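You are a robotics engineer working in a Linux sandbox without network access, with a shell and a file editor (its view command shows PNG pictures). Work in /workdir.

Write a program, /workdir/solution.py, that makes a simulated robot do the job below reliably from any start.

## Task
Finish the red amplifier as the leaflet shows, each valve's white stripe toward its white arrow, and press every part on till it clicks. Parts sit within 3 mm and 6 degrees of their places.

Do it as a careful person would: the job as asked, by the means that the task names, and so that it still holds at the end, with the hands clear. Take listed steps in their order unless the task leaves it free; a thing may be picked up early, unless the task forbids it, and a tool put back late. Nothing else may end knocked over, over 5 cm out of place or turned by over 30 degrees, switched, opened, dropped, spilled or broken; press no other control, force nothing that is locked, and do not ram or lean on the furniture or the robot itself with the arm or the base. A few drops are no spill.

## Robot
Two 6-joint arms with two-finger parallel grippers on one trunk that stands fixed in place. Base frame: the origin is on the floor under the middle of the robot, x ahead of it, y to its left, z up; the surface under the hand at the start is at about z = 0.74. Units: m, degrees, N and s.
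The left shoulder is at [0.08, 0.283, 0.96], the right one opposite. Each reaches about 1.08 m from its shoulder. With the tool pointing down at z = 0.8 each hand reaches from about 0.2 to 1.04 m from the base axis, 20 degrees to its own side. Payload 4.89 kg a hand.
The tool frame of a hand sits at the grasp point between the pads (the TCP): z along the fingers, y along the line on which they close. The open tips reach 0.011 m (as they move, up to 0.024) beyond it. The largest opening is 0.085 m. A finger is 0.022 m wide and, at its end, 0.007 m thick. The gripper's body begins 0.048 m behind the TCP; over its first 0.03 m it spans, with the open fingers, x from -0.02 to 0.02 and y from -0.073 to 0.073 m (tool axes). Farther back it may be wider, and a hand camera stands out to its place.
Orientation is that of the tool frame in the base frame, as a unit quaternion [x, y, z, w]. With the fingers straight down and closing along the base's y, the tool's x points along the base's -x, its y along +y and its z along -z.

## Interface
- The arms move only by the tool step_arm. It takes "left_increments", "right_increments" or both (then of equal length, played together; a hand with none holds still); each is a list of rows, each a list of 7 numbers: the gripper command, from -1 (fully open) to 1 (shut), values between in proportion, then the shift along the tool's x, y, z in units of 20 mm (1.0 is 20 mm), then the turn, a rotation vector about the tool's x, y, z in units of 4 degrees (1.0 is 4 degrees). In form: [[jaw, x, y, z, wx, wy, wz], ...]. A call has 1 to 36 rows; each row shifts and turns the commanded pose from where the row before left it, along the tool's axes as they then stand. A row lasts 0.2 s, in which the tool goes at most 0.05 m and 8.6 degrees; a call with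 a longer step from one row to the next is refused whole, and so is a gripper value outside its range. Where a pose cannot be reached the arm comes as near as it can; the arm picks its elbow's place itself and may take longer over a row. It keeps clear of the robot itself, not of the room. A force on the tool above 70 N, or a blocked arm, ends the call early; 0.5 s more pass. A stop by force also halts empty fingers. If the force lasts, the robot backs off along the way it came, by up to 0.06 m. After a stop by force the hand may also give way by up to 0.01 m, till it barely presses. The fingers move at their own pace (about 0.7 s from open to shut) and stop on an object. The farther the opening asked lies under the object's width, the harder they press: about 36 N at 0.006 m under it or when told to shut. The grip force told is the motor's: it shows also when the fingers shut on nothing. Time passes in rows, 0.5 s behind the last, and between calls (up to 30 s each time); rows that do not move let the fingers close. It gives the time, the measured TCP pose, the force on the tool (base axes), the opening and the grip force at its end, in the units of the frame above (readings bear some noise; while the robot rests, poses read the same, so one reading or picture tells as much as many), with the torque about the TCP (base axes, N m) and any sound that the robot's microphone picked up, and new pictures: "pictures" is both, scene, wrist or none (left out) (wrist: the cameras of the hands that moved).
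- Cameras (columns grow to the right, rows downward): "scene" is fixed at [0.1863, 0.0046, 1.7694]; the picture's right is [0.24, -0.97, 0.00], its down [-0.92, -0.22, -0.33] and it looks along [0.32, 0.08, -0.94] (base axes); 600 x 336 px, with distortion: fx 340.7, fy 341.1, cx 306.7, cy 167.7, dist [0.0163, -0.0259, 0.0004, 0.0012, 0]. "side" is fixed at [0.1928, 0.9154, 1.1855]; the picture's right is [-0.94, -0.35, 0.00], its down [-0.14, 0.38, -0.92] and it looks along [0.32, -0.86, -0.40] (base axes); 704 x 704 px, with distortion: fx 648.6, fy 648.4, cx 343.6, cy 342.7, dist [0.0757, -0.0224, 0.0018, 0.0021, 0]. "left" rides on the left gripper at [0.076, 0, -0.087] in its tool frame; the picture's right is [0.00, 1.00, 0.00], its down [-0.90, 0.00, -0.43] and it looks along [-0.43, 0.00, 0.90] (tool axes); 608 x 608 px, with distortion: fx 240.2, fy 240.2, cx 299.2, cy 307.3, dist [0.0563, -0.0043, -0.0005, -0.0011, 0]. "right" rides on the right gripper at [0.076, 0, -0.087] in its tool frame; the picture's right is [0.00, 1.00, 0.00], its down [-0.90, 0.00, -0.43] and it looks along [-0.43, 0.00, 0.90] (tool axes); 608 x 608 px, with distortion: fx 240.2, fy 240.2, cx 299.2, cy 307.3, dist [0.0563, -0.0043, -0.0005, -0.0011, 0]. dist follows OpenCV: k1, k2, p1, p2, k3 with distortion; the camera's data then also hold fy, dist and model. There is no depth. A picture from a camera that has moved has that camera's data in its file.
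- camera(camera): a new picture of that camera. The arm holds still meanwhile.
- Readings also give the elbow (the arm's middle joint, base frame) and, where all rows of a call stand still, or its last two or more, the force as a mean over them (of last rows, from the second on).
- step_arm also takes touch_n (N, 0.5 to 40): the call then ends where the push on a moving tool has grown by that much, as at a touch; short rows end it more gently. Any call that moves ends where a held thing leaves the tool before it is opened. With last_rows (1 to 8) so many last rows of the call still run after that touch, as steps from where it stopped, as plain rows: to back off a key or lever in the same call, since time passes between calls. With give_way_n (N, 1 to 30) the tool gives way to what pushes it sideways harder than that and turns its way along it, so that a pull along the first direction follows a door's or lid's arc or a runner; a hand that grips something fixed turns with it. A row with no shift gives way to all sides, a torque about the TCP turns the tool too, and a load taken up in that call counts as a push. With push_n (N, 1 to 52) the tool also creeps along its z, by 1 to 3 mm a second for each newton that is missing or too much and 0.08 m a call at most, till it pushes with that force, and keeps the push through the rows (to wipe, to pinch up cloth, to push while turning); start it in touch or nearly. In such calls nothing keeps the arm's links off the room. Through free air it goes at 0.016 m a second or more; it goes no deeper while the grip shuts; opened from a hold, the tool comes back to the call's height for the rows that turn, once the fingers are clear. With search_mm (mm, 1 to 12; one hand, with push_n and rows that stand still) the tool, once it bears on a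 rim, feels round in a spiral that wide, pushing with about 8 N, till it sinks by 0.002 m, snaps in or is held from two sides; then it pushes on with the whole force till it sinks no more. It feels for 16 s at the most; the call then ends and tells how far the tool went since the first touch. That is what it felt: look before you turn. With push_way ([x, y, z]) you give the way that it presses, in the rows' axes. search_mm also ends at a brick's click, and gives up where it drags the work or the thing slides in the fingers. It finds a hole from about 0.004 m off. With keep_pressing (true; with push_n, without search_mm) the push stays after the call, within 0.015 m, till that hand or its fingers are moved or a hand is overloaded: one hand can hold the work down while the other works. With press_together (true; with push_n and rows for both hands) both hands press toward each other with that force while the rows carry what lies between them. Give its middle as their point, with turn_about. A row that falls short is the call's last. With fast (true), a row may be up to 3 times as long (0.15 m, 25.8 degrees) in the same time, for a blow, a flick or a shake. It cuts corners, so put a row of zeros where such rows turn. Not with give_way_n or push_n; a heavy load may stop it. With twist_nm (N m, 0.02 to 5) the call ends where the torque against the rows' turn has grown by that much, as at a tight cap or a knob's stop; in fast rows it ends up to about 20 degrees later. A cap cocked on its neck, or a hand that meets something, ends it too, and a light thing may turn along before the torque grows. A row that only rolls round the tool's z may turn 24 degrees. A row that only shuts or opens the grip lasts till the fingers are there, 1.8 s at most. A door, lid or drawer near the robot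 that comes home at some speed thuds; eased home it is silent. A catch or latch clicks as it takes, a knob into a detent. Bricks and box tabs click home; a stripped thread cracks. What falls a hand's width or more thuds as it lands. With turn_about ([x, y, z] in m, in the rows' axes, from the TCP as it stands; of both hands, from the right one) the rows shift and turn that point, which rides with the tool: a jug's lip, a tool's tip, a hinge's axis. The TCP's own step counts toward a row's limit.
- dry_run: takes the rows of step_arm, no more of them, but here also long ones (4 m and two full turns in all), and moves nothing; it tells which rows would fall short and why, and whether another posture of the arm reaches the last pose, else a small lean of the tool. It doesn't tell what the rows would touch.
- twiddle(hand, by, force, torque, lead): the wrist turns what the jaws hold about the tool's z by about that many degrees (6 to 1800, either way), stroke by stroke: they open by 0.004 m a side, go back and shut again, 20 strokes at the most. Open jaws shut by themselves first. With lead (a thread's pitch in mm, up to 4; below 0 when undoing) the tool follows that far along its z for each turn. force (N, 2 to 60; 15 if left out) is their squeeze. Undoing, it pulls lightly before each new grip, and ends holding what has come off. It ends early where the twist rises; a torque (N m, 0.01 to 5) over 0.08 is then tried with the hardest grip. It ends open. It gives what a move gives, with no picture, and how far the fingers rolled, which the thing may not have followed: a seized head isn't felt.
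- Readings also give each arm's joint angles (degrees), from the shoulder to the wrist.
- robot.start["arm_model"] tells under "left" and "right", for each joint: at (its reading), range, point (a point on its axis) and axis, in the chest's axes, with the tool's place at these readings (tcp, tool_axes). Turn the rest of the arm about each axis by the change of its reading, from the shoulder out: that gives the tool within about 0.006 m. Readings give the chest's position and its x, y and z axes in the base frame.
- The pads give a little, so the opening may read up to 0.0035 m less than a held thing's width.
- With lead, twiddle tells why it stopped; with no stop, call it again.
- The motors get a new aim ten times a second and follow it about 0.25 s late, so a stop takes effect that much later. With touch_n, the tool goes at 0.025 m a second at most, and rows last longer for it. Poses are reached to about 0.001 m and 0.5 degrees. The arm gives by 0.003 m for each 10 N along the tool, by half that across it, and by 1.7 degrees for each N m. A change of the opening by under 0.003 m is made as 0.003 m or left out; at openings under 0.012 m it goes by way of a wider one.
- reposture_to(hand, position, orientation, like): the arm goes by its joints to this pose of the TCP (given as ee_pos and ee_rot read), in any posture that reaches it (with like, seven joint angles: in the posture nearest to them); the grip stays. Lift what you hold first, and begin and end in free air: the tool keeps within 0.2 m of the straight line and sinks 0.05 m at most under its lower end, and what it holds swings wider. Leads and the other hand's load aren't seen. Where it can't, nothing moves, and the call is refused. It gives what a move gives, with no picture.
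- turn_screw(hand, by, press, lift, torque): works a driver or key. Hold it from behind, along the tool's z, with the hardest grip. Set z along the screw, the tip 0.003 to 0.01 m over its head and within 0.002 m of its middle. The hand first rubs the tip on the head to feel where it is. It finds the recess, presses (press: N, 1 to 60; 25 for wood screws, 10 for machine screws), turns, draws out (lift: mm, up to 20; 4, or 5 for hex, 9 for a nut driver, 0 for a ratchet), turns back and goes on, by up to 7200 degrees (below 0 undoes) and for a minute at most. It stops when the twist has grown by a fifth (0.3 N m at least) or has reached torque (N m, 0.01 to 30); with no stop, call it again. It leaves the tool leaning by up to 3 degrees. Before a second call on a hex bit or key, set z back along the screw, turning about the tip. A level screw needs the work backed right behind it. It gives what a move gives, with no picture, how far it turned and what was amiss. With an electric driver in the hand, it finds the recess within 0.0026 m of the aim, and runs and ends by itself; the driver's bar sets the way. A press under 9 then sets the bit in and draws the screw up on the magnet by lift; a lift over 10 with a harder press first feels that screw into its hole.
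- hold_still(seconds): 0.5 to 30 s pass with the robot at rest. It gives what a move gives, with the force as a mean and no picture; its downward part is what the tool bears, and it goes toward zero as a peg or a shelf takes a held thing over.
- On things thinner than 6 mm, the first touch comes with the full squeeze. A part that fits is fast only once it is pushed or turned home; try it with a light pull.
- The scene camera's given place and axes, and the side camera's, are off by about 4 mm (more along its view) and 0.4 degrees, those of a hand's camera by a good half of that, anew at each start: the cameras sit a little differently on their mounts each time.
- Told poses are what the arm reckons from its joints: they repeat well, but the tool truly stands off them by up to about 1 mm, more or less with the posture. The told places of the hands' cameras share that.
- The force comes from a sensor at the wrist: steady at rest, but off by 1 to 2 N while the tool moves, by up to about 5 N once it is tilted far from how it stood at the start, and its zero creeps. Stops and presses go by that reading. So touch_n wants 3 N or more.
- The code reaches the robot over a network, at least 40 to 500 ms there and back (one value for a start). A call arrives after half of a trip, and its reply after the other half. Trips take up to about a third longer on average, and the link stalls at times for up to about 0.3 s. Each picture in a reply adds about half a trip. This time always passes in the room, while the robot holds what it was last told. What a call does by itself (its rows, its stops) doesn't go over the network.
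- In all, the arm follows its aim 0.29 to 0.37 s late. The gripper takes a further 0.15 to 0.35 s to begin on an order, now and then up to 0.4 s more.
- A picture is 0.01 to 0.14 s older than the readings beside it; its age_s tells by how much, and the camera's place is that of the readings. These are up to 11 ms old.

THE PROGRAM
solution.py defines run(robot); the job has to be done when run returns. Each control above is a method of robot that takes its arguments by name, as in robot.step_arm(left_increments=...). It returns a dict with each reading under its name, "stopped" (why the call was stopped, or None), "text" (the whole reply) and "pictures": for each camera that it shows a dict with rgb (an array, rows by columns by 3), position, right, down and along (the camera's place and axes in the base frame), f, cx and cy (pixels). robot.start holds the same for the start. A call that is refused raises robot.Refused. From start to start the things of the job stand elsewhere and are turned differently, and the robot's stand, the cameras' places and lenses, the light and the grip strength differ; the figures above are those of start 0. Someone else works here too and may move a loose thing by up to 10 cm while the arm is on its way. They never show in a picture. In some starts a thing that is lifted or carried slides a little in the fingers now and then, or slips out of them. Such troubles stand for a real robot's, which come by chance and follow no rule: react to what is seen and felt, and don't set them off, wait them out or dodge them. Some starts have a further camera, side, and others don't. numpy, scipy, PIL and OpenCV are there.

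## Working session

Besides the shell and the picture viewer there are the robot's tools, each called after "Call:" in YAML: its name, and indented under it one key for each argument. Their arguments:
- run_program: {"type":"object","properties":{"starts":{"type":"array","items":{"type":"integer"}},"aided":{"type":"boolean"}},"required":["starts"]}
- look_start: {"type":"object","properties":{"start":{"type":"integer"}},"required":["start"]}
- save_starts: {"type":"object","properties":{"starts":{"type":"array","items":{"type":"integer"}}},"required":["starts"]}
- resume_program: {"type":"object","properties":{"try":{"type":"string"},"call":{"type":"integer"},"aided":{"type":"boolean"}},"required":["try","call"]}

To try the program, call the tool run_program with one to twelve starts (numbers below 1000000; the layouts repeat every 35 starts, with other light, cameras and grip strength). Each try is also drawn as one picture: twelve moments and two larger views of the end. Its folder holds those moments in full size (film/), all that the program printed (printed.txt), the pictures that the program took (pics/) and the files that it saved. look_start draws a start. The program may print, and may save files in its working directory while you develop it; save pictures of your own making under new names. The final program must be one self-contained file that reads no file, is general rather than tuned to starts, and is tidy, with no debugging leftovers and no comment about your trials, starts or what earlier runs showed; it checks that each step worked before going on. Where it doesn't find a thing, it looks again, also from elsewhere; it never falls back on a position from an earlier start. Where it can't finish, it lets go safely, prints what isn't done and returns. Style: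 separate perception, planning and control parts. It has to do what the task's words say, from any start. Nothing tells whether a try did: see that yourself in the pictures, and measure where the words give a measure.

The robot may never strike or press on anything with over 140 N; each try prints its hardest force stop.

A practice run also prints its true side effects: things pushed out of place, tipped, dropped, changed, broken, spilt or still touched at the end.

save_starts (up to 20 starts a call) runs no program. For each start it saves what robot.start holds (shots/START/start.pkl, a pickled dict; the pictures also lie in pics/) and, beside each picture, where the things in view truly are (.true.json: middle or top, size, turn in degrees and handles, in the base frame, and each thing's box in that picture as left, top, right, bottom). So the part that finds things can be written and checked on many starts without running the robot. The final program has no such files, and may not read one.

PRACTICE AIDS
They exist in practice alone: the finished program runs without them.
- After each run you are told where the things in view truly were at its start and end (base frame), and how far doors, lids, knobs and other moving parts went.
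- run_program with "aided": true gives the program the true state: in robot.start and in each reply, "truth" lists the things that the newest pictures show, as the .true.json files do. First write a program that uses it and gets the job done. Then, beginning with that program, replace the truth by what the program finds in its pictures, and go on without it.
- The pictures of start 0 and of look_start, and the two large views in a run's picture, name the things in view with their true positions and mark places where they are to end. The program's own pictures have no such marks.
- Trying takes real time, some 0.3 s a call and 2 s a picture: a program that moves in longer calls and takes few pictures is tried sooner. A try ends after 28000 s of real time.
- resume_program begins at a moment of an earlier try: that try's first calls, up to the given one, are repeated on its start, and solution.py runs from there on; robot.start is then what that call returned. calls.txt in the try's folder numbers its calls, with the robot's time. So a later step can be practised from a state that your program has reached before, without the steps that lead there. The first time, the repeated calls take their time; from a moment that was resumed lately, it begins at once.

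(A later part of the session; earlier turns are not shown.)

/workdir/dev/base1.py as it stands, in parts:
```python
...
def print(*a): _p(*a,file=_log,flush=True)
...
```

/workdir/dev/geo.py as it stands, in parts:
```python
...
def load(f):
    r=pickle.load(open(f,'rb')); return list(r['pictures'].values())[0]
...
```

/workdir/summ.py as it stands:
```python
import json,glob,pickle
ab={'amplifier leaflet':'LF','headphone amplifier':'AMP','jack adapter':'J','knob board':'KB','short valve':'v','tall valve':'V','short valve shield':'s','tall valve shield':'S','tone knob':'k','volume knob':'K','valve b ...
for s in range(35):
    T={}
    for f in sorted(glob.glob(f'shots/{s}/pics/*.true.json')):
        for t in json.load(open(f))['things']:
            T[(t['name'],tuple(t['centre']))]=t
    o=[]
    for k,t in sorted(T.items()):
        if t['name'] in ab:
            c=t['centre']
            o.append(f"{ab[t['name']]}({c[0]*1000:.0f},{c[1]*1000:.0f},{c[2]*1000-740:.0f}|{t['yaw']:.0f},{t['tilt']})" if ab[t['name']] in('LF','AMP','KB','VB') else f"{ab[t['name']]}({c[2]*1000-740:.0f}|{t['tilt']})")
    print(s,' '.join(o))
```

View /tmp/a.png

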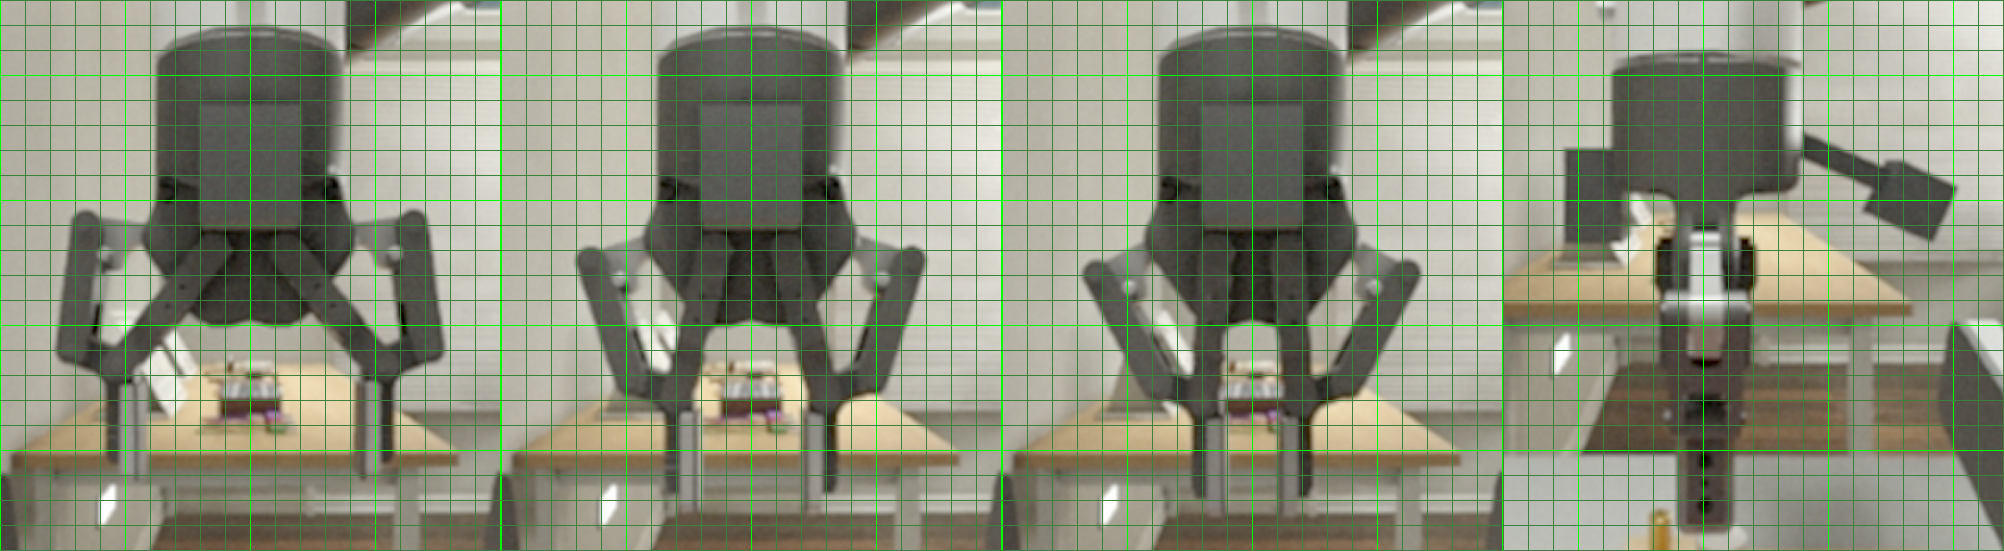

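```bash
cd /workdir; ls; ls dev runs; cat dev/base1.py; cat dev/geo.py; cat dev/mont.py
```

```text
dev
pics
runs
shots
solution.py
start0
summ.py
dev:
base0.py
base1.py
cams.py
e1.py
e2.py
e3.py
e4.py
e5.py
e6.py
e7.py
geo.py
mont.py
src

runs:
003_start0
004_start0
005_start0
006_start0
007_start0
008_start0
009_start0
010_start0
011_start0
012_start0
013_start0
import numpy as np, cv2, pickle
from scipy.spatial.transform import Rotation as Rot
np.set_printoptions(precision=4, suppress=True, linewidth=200)
_log=open('log.txt','w'); _p=print
def print(*a): _p(*a,file=_log,flush=True)
UP=np.array([0,0,1.])
def unit(v):
    v=np.asarray(v,float); return v/np.linalg.norm(v,axis=-1,keepdims=True)
def turn(axis,deg): return Rot.from_rotvec(unit(axis)*np.radians(deg)).as_matrix()
def Rz(d): return turn(UP,d)
def Rx(d): return turn([1,0,0],d)
def Ry(d): return turn([0,1,0],d)
def frame(z,x):
    z=unit(z); x=unit(np.asarray(x,float)-z*np.dot(x,z)); return np.array([x,np.cross(z,x),z]).T
CAM_P=np.array([0.0757,0,-0.087]); CAM_R=frame([-0.4305,0,0.9026],[0,1,0])
DOWN=frame([0,0,-1],[-1,0,0])
def reach(w): return 0.011+np.sqrt(0.0575**2-(w/2-0.0057)**2)-0.044
def cam_pose(target,along,dist,xhint):
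    a=unit(along); d=-unit(np.asarray(xhint,float)-a*np.dot(xhint,a)); Rc=np.array([np.cross(d,a),d,a]).T
    R=Rc@CAM_R.T
    return np.asarray(target)-a*dist-R@CAM_P,R
def wrist(h,p,z):
    s=1 if h=='left' else -1
    W=p-0.242*z-[0.06,0.42*s,0.96]
    hd=np.arctan2(W[1],W[0])+s*np.arcsin(0.134/np.hypot(W[0],W[1]))
    a=np.array([-np.sin(hd),np.cos(hd),0]); return W,hd,a,unit(np.cross(z,a))
def ik(h,p,R):
    s=1 if h=='left' else -1; z=R[:,2]
    W,hd,a,e=wrist(h,p,z); u=np.array([a[1],-a[0],0]); P=W-0.1*e; r=P@u
    el=np.arccos(np.clip((r*r+P[2]**2-0.425**2-0.392**2)/(2*0.425*0.392),-1,1))
    sh=np.arctan2(r,P[2])-np.arctan2(0.392*np.sin(el),0.425+0.392*np.cos(el))
    return np.degrees([-s*hd,sh,el,sh+el+np.pi/2-np.arctan2(e@u,e[2]),np.arccos(-s*z@a),s*np.arctan2(np.cross(e,R[:,0])@z,-e@R[:,0])])
def with_roll(h,p,z,roll):
    s=1 if h=='left' else -1
    return frame(z,turn(-z,s*roll)@-wrist(h,p,z)[3])
class B:
    def __init__(s,robot):
        s.r=robot; s.last=robot.start; s.jaw={h:(-1 if s.last[h+'_grasp_force']<3 else 1) for h in('left','right')}
        s.cmd={h:s.pose(h) for h in s.jaw}
    def pose(s,h):
        return np.array(s.last[h+'_ee_pos']),Rot.from_quat(s.last[h+'_ee_rot']).as_matrix()
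    def play(s,h,poses,**k):
        rows=[]; p,R=s.cmd[h]
        for p1,R1 in poses:
            rows.append([float(x) for x in (s.jaw[h],*(R.T@(p1-p)/0.02),*(Rot.from_matrix(R.T@R1).as_rotvec(degrees=True)/4))]); p,R=p1,R1
        s.cmd[h]=(p,R)
        for i in range(0,len(rows),36):
            s.last=s.r.step_arm(**{h+'_increments':rows[i:i+36]},**k)
            if 'heard' in s.last['text']: print('   HEARD',s.last.get('heard'),s.last['time_s'])
            if s.last['stopped'] or 'push_n' in k: s.cmd[h]=s.pose(h); break
    def move(s,h,p1,R1=None,step=0.04,ang=8.0,quiet=False,**k):
        p0,R0=s.cmd[h]; p1=np.asarray(p1,float)
        if R1 is None: R1=R0
        q0,q1=ik(h,p0,R0)[5],ik(h,p1,R1)[5]
        n=max(1,int(np.ceil(np.linalg.norm(p1-p0)/step)))
        while True:
            P=[]
            for t in np.arange(1,n+1)/n:
                p=p0+t*(p1-p0); P.append((p,with_roll(h,p,unit(R0[:,2]*(1-t)+t*R1[:,2]),q0+t*(q1-q0))))
            Rs=[R0]+[x[1] for x in P]
            if max(np.degrees(Rot.from_matrix(a.T@b).magnitude()) for a,b in zip(Rs,Rs[1:]))<ang: break
            n+=1
        s.play(h,P,**k)
        p,R=s.pose(h)
        if not quiet: print('move',h,p1,'err',((p-p1)*1000).round(1),Rot.from_matrix(R1.T@R).as_rotvec(degrees=True).round(2),(ik(h,p,R)-np.delete(s.last[h+'_joint angles'],2)).round(1),'q6',round(q1),s.last['stopped'] or '')
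    def rel(s,h,d,n=1,**k):
        p,R=s.cmd[h]; s.play(h,[(p+np.asarray(d)*(i+1)/n,R) for i in range(n)],**k)
    def grip(s,h,w):
        s.jaw[h]=float(np.clip(1-2*w/0.085,-1,1)); s.play(h,[s.cmd[h]])
        print('grip',w,s.last[h+'_gripper_width'],s.last[h+'_grasp_force'])
    def pic(s,h,name):
        r=s.r.camera(camera=h); r['readings']={k:v for k,v in s.last.items() if k!='pictures'}
        pickle.dump(dict(r),open(name+'.pkl','wb'))
        cv2.imwrite(name+'.png',r['pictures'][h]['rgb'][...,::-1]); s.truth=r.get('truth')
        return r
    def brief(s,h,tag=''):
        l=s.last; t=[x for x in l['text'].split('\n') if not x.startswith(('left_','right_','chest','time','left joints','right joints'))]
        print(tag,np.array(l[h+'_ee_pos']),l[h+'_ft_force'],l[h+'_wrist_torque'],l[h+'_gripper_width'],*t)
    def tr(s,name): print([(t['centre'],t['yaw'],t['tilt']) for t in s.truth if t['name']==name])
import numpy as np,cv2,pickle
np.set_printoptions(precision=4,suppress=True,linewidth=200)
def proj(p,X):
    X=np.asarray(X,float); d=X-p['position']
    z=d@p['along']; x=d@p['right']/z; y=d@p['down']/z
    k1,k2,p1,p2,k3=p['dist']; r=x*x+y*y; f=1+r*(k1+r*(k2+r*k3))
    return np.stack([p['f']*(x*f+2*p1*x*y+p2*(r+2*x*x))+p['cx'],p['fy']*(y*f+p1*(r+2*y*y)+2*p2*x*y)+p['cy']],-1)
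def load(f):
    r=pickle.load(open(f,'rb')); return list(r['pictures'].values())[0]
def ortho(p,o,ex,ey,w,h,res):
    u=np.arange(-w/2,w/2+1e-9,res); v=np.arange(h/2,-h/2-1e-9,-res)
    X=np.asarray(o)+u[None,:,None]*np.asarray(ex)+v[:,None,None]*np.asarray(ey)
    m=proj(p,X).astype(np.float32)
    return cv2.remap(p['rgb'][...,::-1].copy(),m[...,0],m[...,1],cv2.INTER_CUBIC)
import sys,cv2,numpy as np
# usage: mont.py out cols scale crop(x0,y0,x1,y1 or -) files...
out,cols,sc,crop=sys.argv[1],int(sys.argv[2]),float(sys.argv[3]),sys.argv[4]
ims=[]
for f in sys.argv[5:]:
    im=cv2.imread(f)
    if crop!='-':
        x0,y0,x1,y1=map(int,crop.split(',')); im=im[y0:y1,x0:x1]
    im=cv2.resize(im,None,fx=sc,fy=sc,interpolation=cv2.INTER_CUBIC if sc>1 else cv2.INTER_AREA)
    if ims and im.shape!=ims[0].shape: im=cv2.resize(im,ims[0].shape[1::-1])
    cv2.putText(im,f.split('/')[-1][:-4],(3,12),0,0.45,(0,255,255),1)
    ims.append(im)
while len(ims)%cols: ims.append(ims[0]*0)
cv2.imwrite(out,np.vstack([np.hstack(ims[i:i+cols]) for i in range(0,len(ims),cols)]))
```

View /workdir/start0/pics/000_scene.png

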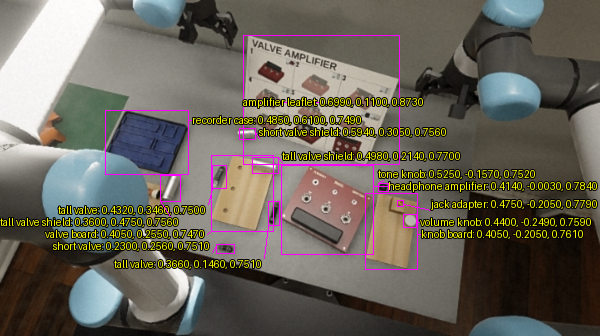

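View /workdir/start0/pics/000_left.png

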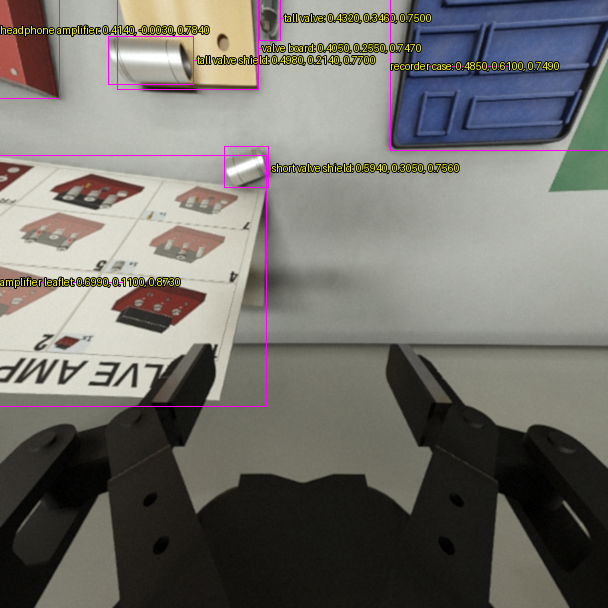

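```bash
cd /workdir; for d in runs/*; do echo $d: $(ls $d | tr '\n' ' '); done; python3 summ.py | head -80
```

```text
runs/003_start0: amp.pkl amp.png amp2.pkl amp2.png calls.txt film film.png kb.pkl kb.png kb2.pkl kb2.png leaf.pkl leaf.png leaf0.pkl leaf0.png leaf1.pkl leaf1.png leaf2.pkl leaf2.png leaf3.pkl leaf3.png leaf4.pkl leaf4.png leaf5.pkl leaf5.png pics printed.txt s1.pkl s1.png solution.py v1.pkl v1.png v2.pkl v2.png v3.pkl v3.png vb.pkl vb.png
runs/004_start0: at.pkl at.png calls.txt film film.png held.pkl held.png l_at.pkl l_at.png l_far.pkl l_far.png pics pre.pkl pre.png printed.txt r_at.pkl r_at.png r_far.pkl r_far.png r_held.pkl r_held.png roll0.pkl roll0.png roll1.pkl roll1.png roll2.pkl roll2.png roll3.pkl roll3.png roll4.pkl roll4.png roll5.pkl roll5.png roll6.pkl roll6.png side.pkl side.png solution.py
runs/005_start0: at.pkl at.png calls.txt film film.png held.pkl held.png l_at.pkl l_at.png l_far.pkl l_far.png pics pre.pkl pre.png printed.txt r_at.pkl r_at.png r_far.pkl r_far.png r_held.pkl r_held.png roll0.pkl roll0.png roll1.pkl roll1.png roll2.pkl roll2.png roll3.pkl roll3.png roll4.pkl roll4.png roll5.pkl roll5.png roll6.pkl roll6.png roll7.pkl roll7.png side.pkl side.png solution.py
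runs/006_start0: at.pkl at.png calls.txt film film.png held.pkl held.png l_at.pkl l_at.png l_far.pkl l_far.png pics pre.pkl pre.png printed.txt r_at.pkl r_at.png r_far.pkl r_far.png r_held.pkl r_held.png roll0.pkl roll0.png roll1.pkl roll1.png roll2.pkl roll2.png roll3.pkl roll3.png roll4.pkl roll4.png roll5.pkl roll5.png roll6.pkl roll6.png roll7.pkl roll7.png solution.py
runs/007_start0: calls.txt film film.png l0.pkl l0.png l0b.pkl l0b.png l60.pkl l60.png l60b.pkl l60b.png lend.pkl lend.png log.txt pics printed.txt r0.pkl r0.png r0b.pkl r0b.png r60.pkl r60.png r60b.pkl r60b.png solution.py
runs/008_start0: calls.txt film film.png l-40.pkl l-40.png l-40b.pkl l-40b.png l0.pkl l0.png l0b.pkl l0b.png lend.pkl lend.png log.txt pics printed.txt r-40.pkl r-40.png r-40b.pkl r-40b.png r0.pkl r0.png r0b.pkl r0b.png solution.py
runs/009_start0: calls.txt film film.png j.pkl j.png j_end.pkl j_end.png j_held.pkl j_held.png j_over.pkl j_over.png log.txt pics printed.txt sh.pkl sh.png sh_end.pkl sh_end.png sh_far.pkl sh_far.png sh_held.pkl sh_held.png sh_over.pkl sh_over.png sh_r.pkl sh_r.png solution.py vk.pkl vk.png vk_end.pkl vk_end.png vk_held.pkl vk_held.png vk_over.pkl vk_over.png
runs/010_start0: a.pkl a.png b.pkl b.png c.pkl c.png calls.txt film film.png log.txt pics printed.txt solution.py
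runs/011_start0: a.pkl a.png b.pkl b.png c.pkl c.png calls.txt film film.png log.txt pics printed.txt solution.py
runs/012_start0: calls.txt film film.png log.txt pics printed.txt s-0.064.pkl s-0.064.png solution.py v0.064.pkl v0.064.png
runs/013_start0: calls.txt film film.png g0.02.pkl g0.02.png g0.04.pkl g0.04.png g0.085.pkl g0.085.png log.txt pics printed.txt side.pkl side.png side2.pkl side2.png solution.py
0 LF(699,110,133|-95,0) AMP(414,-3,44|76,0) J(39|0) KB(405,-205,21|-90,0) v(11|90) s(16|90) V(11|90) V(10|90) S(16|90) S(30|91) k(12|90) VB(405,255,7|-90,0) K(19|0)
1 LF(706,-51,133|-77,0) AMP(360,-32,44|-4,0) J(39|0) KB(419,-254,21|-90,0) v(10|90) s(25|115) V(10|90) V(10|90) S(16|90) S(30|90) k(9|0) K(19|0)
2 LF(759,-27,133|-101,0) AMP(398,-24,44|27,0) J(39|0) KB(454,-272,21|-95,0) v(10|90) s(16|90) V(10|90) V(42|0) S(30|90) S(30|90) k(12|90) K(19|0)
3 LF(905,-95,133|-82,0) AMP(583,-17,44|-173,0) J(39|0) KB(532,-288,21|-63,0) v(10|90) s(22|106) V(10|90) V(10|90) S(30|91) S(26|73) k(9|0) VB(555,205,7|-90,0) K(19|0)
4 LF(894,-98,133|-95,0) AMP(490,-125,44|-163,0) J(39|0) KB(544,-340,21|-100,0) v(31|0) s(30|91) V(10|90) V(10|90) S(30|90) S(30|90) k(19|0) VB(555,105,7|-90,0) K(14|20)
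5 LF(819,25,133|-97,0) AMP(480,-43,44|-122,0) J(39|0) KB(481,-262,21|-90,0) v(11|90) s(30|90) V(35|0) V(10|90) S(16|90) S(16|90) k(19|0) VB(505,205,7|-90,0) K(15|24)
6 LF(692,-102,133|-93,0) AMP(372,-96,44|-36,0) J(39|0) KB(440,-350,21|-91,0) v(31|0) s(30|90) V(10|90) V(10|90) S(30|90) S(30|91) k(19|0) K(19|0)
7 LF(774,57,133|-93,0) AMP(538,-59,44|87,0) J(39|0) KB(476,-258,21|-90,0) v(10|90) s(30|91) V(10|90) V(10|90) S(30|91) S(16|90) k(14|35) VB(441,191,7|-90,0) K(19|0)
8 LF(739,17,133|-86,0) AMP(388,-2,44|91,0) J(39|0) KB(335,-202,21|-93,0) v(10|90) s(30|90) V(10|90) V(42|0) S(30|90) S(30|90) k(12|90) VB(435,241,7|1,0) K(19|0)
9 LF(720,-89,133|-82,0) AMP(399,-58,44|8,0) J(39|0) KB(432,-267,21|-71,0) v(10|90) s(30|89) V(10|90) V(10|90) S(30|91) S(16|90) k(19|0) VB(455,205,7|-90,0) K(17|34)
10 LF(739,-103,133|-96,0) AMP(428,-74,44|104,0) J(39|0) KB(389,-292,21|-85,0) v(31|0) s(30|90) V(42|0) V(10|90) S(30|91) S(30|90) k(19|0) VB(441,159,7|-91,0) K(19|0)
11 LF(630,21,133|-90,0) AMP(386,-83,44|-107,0) J(39|0) KB(362,-299,21|-91,0) v(31|0) s(30|90) V(10|90) V(42|0) S(30|90) S(50|0) k(19|0) VB(409,147,7|-90,0) K(19|0)
12 LF(797,-20,133|-101,0) AMP(462,39,44|169,0) J(39|0) KB(521,-220,21|-99,0) v(10|90) s(30|90) V(10|90) V(10|90) S(30|90) S(16|90) k(19|0) VB(517,283,7|-79,0) K(15|23)
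13 LF(874,-324,133|-144,0) AMP(714,-125,44|-146,0) J(39|0) KB(447,-169,21|-129,0) v(31|0) s(30|90) V(42|0) V(42|0) S(30|90) S(16|90) k(19|0) VB(801,113,7|-143,0) K(19|0)
14 LF(828,-64,133|-93,0) AMP(578,-23,44|18,0) J(39|0) KB(494,-261,21|-94,0) v(10|90) s(30|90) V(10|90) V(42|0) S(16|90) S(16|90) k(19|0) VB(505,205,7|-90,0) K(19|0)
15 AMP(632,-40,44|-104,0) J(39|0) KB(555,-255,21|-90,0) v(10|90) s(30|90) V(10|90) V(10|90) S(30|90) S(16|90) k(9|0) VB(555,205,7|-90,0) K(19|0)
16 LF(813,125,133|-99,0) AMP(451,9,44|178,0) J(39|0) KB(504,-204,21|-90,0) v(10|90) s(16|90) V(10|90) V(42|0) S(30|90) S(16|90) k(14|37) VB(505,255,7|-90,0) K(19|0)
17 LF(846,-127,133|-86,0) AMP(495,-82,44|-129,0) J(39|0) KB(494,-303,21|-86,0) v(10|90) s(30|90) V(42|0) V(10|90) S(16|90) S(16|90) k(19|0) VB(543,146,7|-92,0) K(16|30)
18 LF(747,-213,133|-105,0) AMP(380,-66,44|-174,0) J(39|0) KB(453,-264,21|-94,0) v(10|90) s(30|90) V(10|90) V(10|90) S(25|74) S(30|90) k(14|31) VB(455,155,7|-90,0) K(15|23)
19 LF(809,39,133|-80,0) AMP(443,6,44|-49,0) J(39|0) KB(505,-205,21|-90,0) v(10|90) s(30|90) V(10|90) V(10|90) S(26|108) S(24|76) k(12|90) VB(505,255,7|-90,0) K(14|20)
20 LF(835,36,133|-98,0) AMP(497,70,44|-104,0) J(39|0) KB(500,-160,21|-98,0) v(31|0) s(23|71) V(10|90) V(10|90) S(30|90) S(30|90) k(12|90) K(15|26)
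21 LF(826,31,133|-75,0) AMP(499,-31,44|8,0) J(39|0) KB(454,-245,21|-103,0) v(10|90) s(23|73) V(10|90) V(10|90) S(30|89) S(30|90) k(12|90) VB(505,205,7|-90,0) K(19|0)
22 LF(770,-213,133|-106,0) AMP(370,-142,44|-178,0) J(39|0) KB(497,-361,21|-91,0) v(10|90) s(16|90) V(42|0) V(10|90) S(30|90) S(16|90) k(19|0) VB(455,105,7|-90,0) K(19|0)
23 LF(780,-123,133|-80,0) AMP(473,-121,44|141,0) J(39|0) KB(458,-362,21|-90,0) v(10|90) s(30|91) V(10|90) V(35|0) S(30|90) S(16|90) k(14|34) VB(455,105,7|-90,0) K(19|0)
24 LF(779,-17,133|-94,0) AMP(499,-53,44|158,0) J(39|0) KB(461,-254,21|-90,0) v(10|90) s(30|90) V(10|90) V(10|90) S(30|89) S(30|90) k(19|0) VB(455,205,7|-90,0) K(19|0)
25 AMP(454,-137,44|-149,0) J(39|0) KB(539,-397,21|-61,0) v(11|90) s(16|90) V(10|90) V(10|90) S(30|90) S(30|90) k(19|0) VB(505,105,7|-90,0) K(19|0)
26 LF(732,-55,133|-98,0) AMP(465,-11,44|-98,0) J(39|0) KB(405,-255,21|-90,0) v(10|90) s(16|90) V(10|90) V(42|0) S(25|106) S(25|106) k(12|90) VB(393,204,7|-89,0) K(14|20)
27 LF(765,-108,133|-97,0) AMP(439,34,44|-88,0) J(39|0) KB(483,-241,21|-108,0) v(10|90) s(39|0) V(10|90) V(10|90) S(16|90) S(30|90) k(19|0) VB(505,255,7|-90,0) K(19|0)
28 LF(722,92,133|-98,0) AMP(456,-53,44|-173,0) J(39|0) KB(385,-254,21|-102,0) v(31|0) s(16|90) V(42|0) V(10|90) S(30|90) S(26|106) k(9|0) VB(405,205,7|-90,0) K(17|35)
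29 LF(735,-128,133|-82,0) AMP(478,-43,44|-89,0) J(39|0) KB(415,-296,21|-81,0) v(10|90) s(16|90) V(11|90) V(42|0) S(25|106) S(30|90) k(9|0) VB(405,155,7|-90,0) K(16|29)
30 AMP(479,-25,44|5,0) J(39|0) KB(478,-254,21|-89,0) v(10|90) s(16|90) V(42|0) V(10|90) S(30|89) S(30|91) k(12|90) VB(509,207,7|-95,0) K(19|0)
31 LF(794,96,133|-91,0) AMP(449,35,44|168,0) J(39|0) KB(505,-205,21|-90,0) v(11|90) s(30|91) V(10|90) V(10|90) S(30|90) S(16|90) k(12|90) VB(505,255,7|-90,0) K(19|0)
32 LF(792,1,133|-99,0) AMP(521,-34,44|176,0) J(39|0) KB(468,-292,21|-101,0) v(10|90) s(16|90) V(10|90) V(10|90) S(30|90) S(16|90) k(19|0) VB(455,205,7|-90,0) K(17|33)
33 LF(825,148,133|-96,0) AMP(554,75,44|-17,0) J(39|0) KB(471,-140,21|-81,0) v(10|90) s(30|89) V(10|90) V(35|0) S(16|90) S(24|104) k(14|32) VB(505,305,7|-90,0) K(17|34)
34 LF(712,-149,133|-102,0) AMP(398,-70,44|-86,0) J(39|0) KB(381,-291,21|-96,0) v(10|90) s(30|90) V(10|90) V(10|90) S(30|91) S(16|90) k(9|0) VB(405,155,7|-90,0) K(19|0)
```

```bash
cd /workdir; python3 dev/mont.py /tmp/m.png 3 1 0,0,608,400 runs/003_start0/{amp,amp2,vb,kb,kb2,v1,v2,v3,s1}.png
```

```text
(no output)
```

View /tmp/m.png

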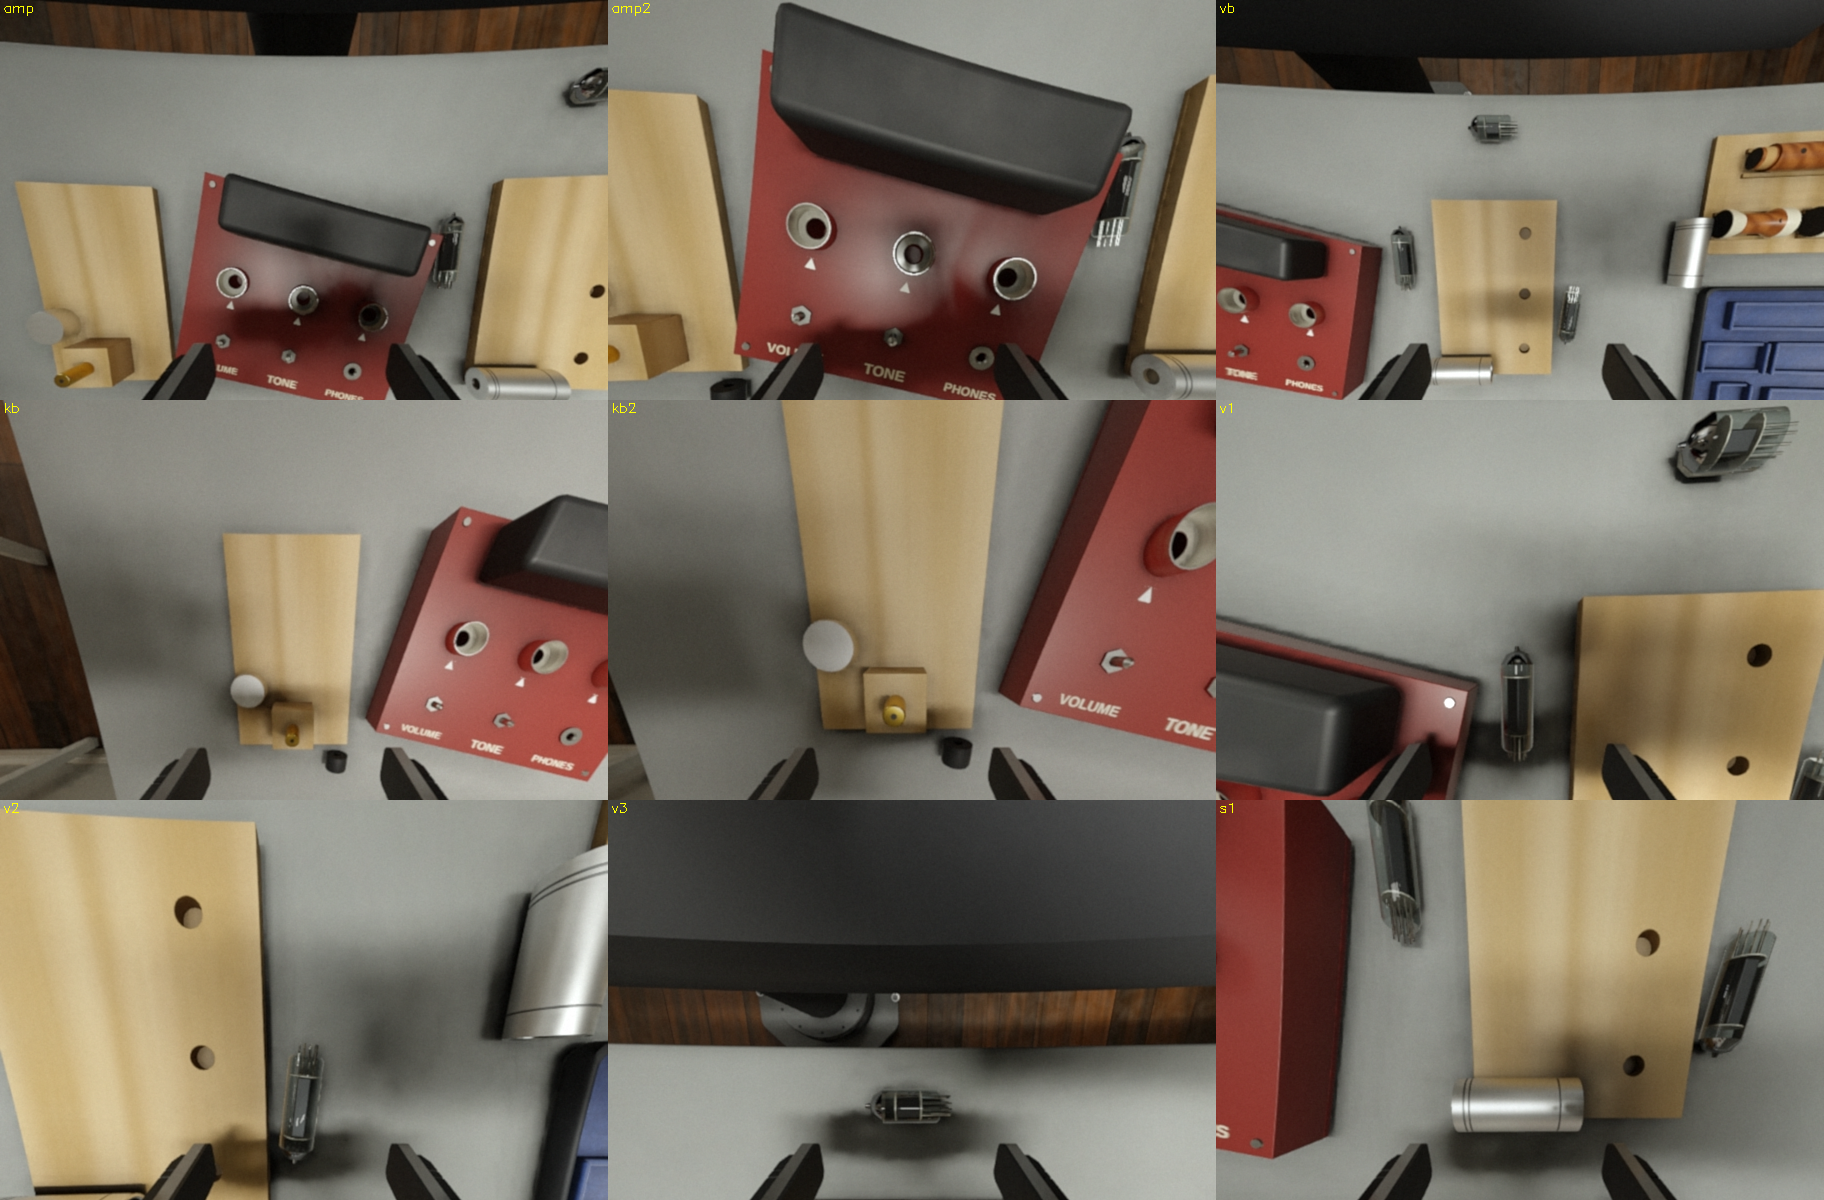

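```bash
cd /workdir; cat shots/0/pics/000_scene.true.json | head -c 3500; echo; python3 - <<'E'
import json,glob,collections
c=collections.defaultdict(list)
for n in range(35):
    seen={}
    for f in glob.glob(f'shots/{n}/pics/*.true.json'):
        d=json.load(open(f))
        L=d if isinstance(d,list) else d.get('things',d)
        for t in L: seen[t['name']]=t
    for k,t in seen.items(): c[k].append((n,t['size']))
for k,v in c.items(): print(k,len(v),v[0],set(map(lambda x:tuple(x[1]),v)) if len(set(map(lambda x:tuple(x[1]),v)))<4 else '')
E
cat runs/013_start0/calls.txt | head; ls runs/013_start0/pics
```

```text
{"time_s": 0.0, "things": [{"name": "headphone amplifier", "centre": [0.414, -0.003, 0.784], "size": [0.21, 0.18, 0.088], "yaw": 76.0, "tilt": 0, "foot_top_z": [0.74, 0.828], "box": [281, 165, 373, 254]}, {"name": "short valve", "centre": [0.23, 0.256, 0.751], "size": [0.021, 0.021, 0.049], "yaw": 0.0, "tilt": 90, "foot_top_z": [0.736, 0.765], "box": [216, 244, 234, 253]}, {"name": "tall valve", "centre": [0.366, 0.146, 0.751], "size": [0.021, 0.021, 0.071], "yaw": -90.0, "tilt": 90, "foot_top_z": [0.736, 0.765], "box": [268, 201, 279, 225]}, {"name": "tall valve", "centre": [0.432, 0.346, 0.75], "size": [0.021, 0.021, 0.071], "yaw": -7.0, "tilt": 90, "foot_top_z": [0.74, 0.761], "box": [212, 165, 226, 188]}, {"name": "short valve shield", "centre": [0.594, 0.305, 0.756], "size": [0.032, 0.032, 0.05], "yaw": -162.0, "tilt": 90, "foot_top_z": [0.735, 0.777], "box": [239, 128, 255, 139]}, {"name": "tall valve shield", "centre": [0.36, 0.475, 0.756], "size": [0.032, 0.032, 0.072], "yaw": 89.0, "tilt": 90, "foot_top_z": [0.736, 0.775], "box": [160, 175, 180, 201]}, {"name": "tall valve shield", "centre": [0.498, 0.214, 0.77], "size": [0.032, 0.032, 0.072], "yaw":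 -178.0, "tilt": 91, "foot_top_z": [0.75, 0.79], "box": [252, 157, 278, 173]}, {"name": "volume knob", "centre": [0.44, -0.249, 0.759], "size": [0.034, 0.034, 0.018], "yaw": -54.0, "tilt": 0, "foot_top_z": [0.75, 0.768], "box": [403, 214, 416, 227]}, {"name": "tone knob", "centre": [0.525, -0.157, 0.752], "size": [0.024, 0.024, 0.018], "yaw": 85.0, "tilt": 90, "foot_top_z": [0.737, 0.766], "box": [378, 183, 388, 191]}, {"name": "jack adapter", "centre": [0.475, -0.205, 0.779], "size": [0.013, 0.013, 0.054], "yaw": -90.0, "tilt": 0, "foot_top_z": [0.752, 0.806], "box": [397, 200, 403, 206]}, {"name": "amplifier leaflet", "centre": [0.699, 0.11, 0.873], "size": [0.42, 0.193, 0.265], "yaw": -95.0, "tilt": 0, "foot_top_z": [0.74, 1.005], "box": [243, 35, 399, 164]}, {"name": "knob board", "centre": [0.405, -0.205, 0.761], "size": [0.12, 0.2, 0.042], "yaw": -90.0, "tilt": 0, "foot_top_z": [0.74, 0.782], "box": [365, 193, 417, 269]}, {"name": "recorder case", "centre": [0.485, 0.61, 0.749], "size": [0.22, 0.175, 0.019], "yaw": -90.0, "tilt": 0, "foot_top_z": [0.74, 0.759], "box": [105, 110, 188, 174]}, {"name": "valve board", "centre": [0.405, 0.255, 0.747], "size": [0.14, 0.21, 0.014], "yaw": -90.0, "tilt": 0, "foot_top_z": [0.74, 0.754], "box": [211, 155, 273, 231]}]}
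headphone amplifier 35 (0, [0.21, 0.18, 0.088]) {(0.21, 0.18, 0.088)}
short valve 35 (0, [0.021, 0.021, 0.049]) {(0.021, 0.021, 0.049)}
tall valve 35 (0, [0.021, 0.021, 0.071]) {(0.021, 0.021, 0.071)}
short valve shield 35 (0, [0.032, 0.032, 0.05]) {(0.032, 0.032, 0.05)}
tall valve shield 35 (0, [0.032, 0.032, 0.072]) {(0.032, 0.032, 0.072)}
volume knob 35 (0, [0.034, 0.034, 0.018]) {(0.034, 0.034, 0.018)}
tone knob 35 (0, [0.024, 0.024, 0.018]) {(0.024, 0.024, 0.018)}
jack adapter 35 (0, [0.013, 0.013, 0.054]) {(0.013, 0.013, 0.054)}
amplifier leaflet 32 (0, [0.42, 0.193, 0.265]) {(0.42, 0.193, 0.265)}
knob board 35 (0, [0.12, 0.2, 0.042]) {(0.12, 0.2, 0.042)}
recorder case 27 (0, [0.22, 0.175, 0.019]) {(0.22, 0.175, 0.019)}
valve board 31 (0, [0.14, 0.21, 0.014]) {(0.14, 0.21, 0.014)}
recorder foot joint 29 (2, [0.062, 0.029, 0.029]) {(0.062, 0.029, 0.029)}
recorder head joint 12 (2, [0.115, 0.03, 0.03]) {(0.115, 0.03, 0.03)}
recorder rest 9 (2, [0.23, 0.12, 0.012]) {(0.23, 0.12, 0.012)}
recorder middle joint 3 (3, [0.17, 0.024, 0.024]) {(0.17, 0.024, 0.024)}
1 2.5 s step_arm
2 5.9 s step_arm
3 14.6 s step_arm
4 20.4 s step_arm
5 21.6 s step_arm
6 22.0 s camera
7 24.1 s step_arm
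8 24.4 s camera
9 26.3 s step_arm
10 26.6 s camera
000_left.json
000_left.png
000_right.json
000_right.png
000_scene.json
000_scene.png
000_side.json
000_side.png
009_left.json
009_left.png
011_left.json
011_left.png
014_left.json
014_left.png
016_left.json
016_left.png
019_left.json
019_left.png
```

```bash
cd /workdir; python3 dev/mont.py /tmp/m.png 3 1 - runs/003_start0/{leaf,leaf0,leaf1,leaf2,leaf3,leaf4}.png
```

```text
(no output)
```

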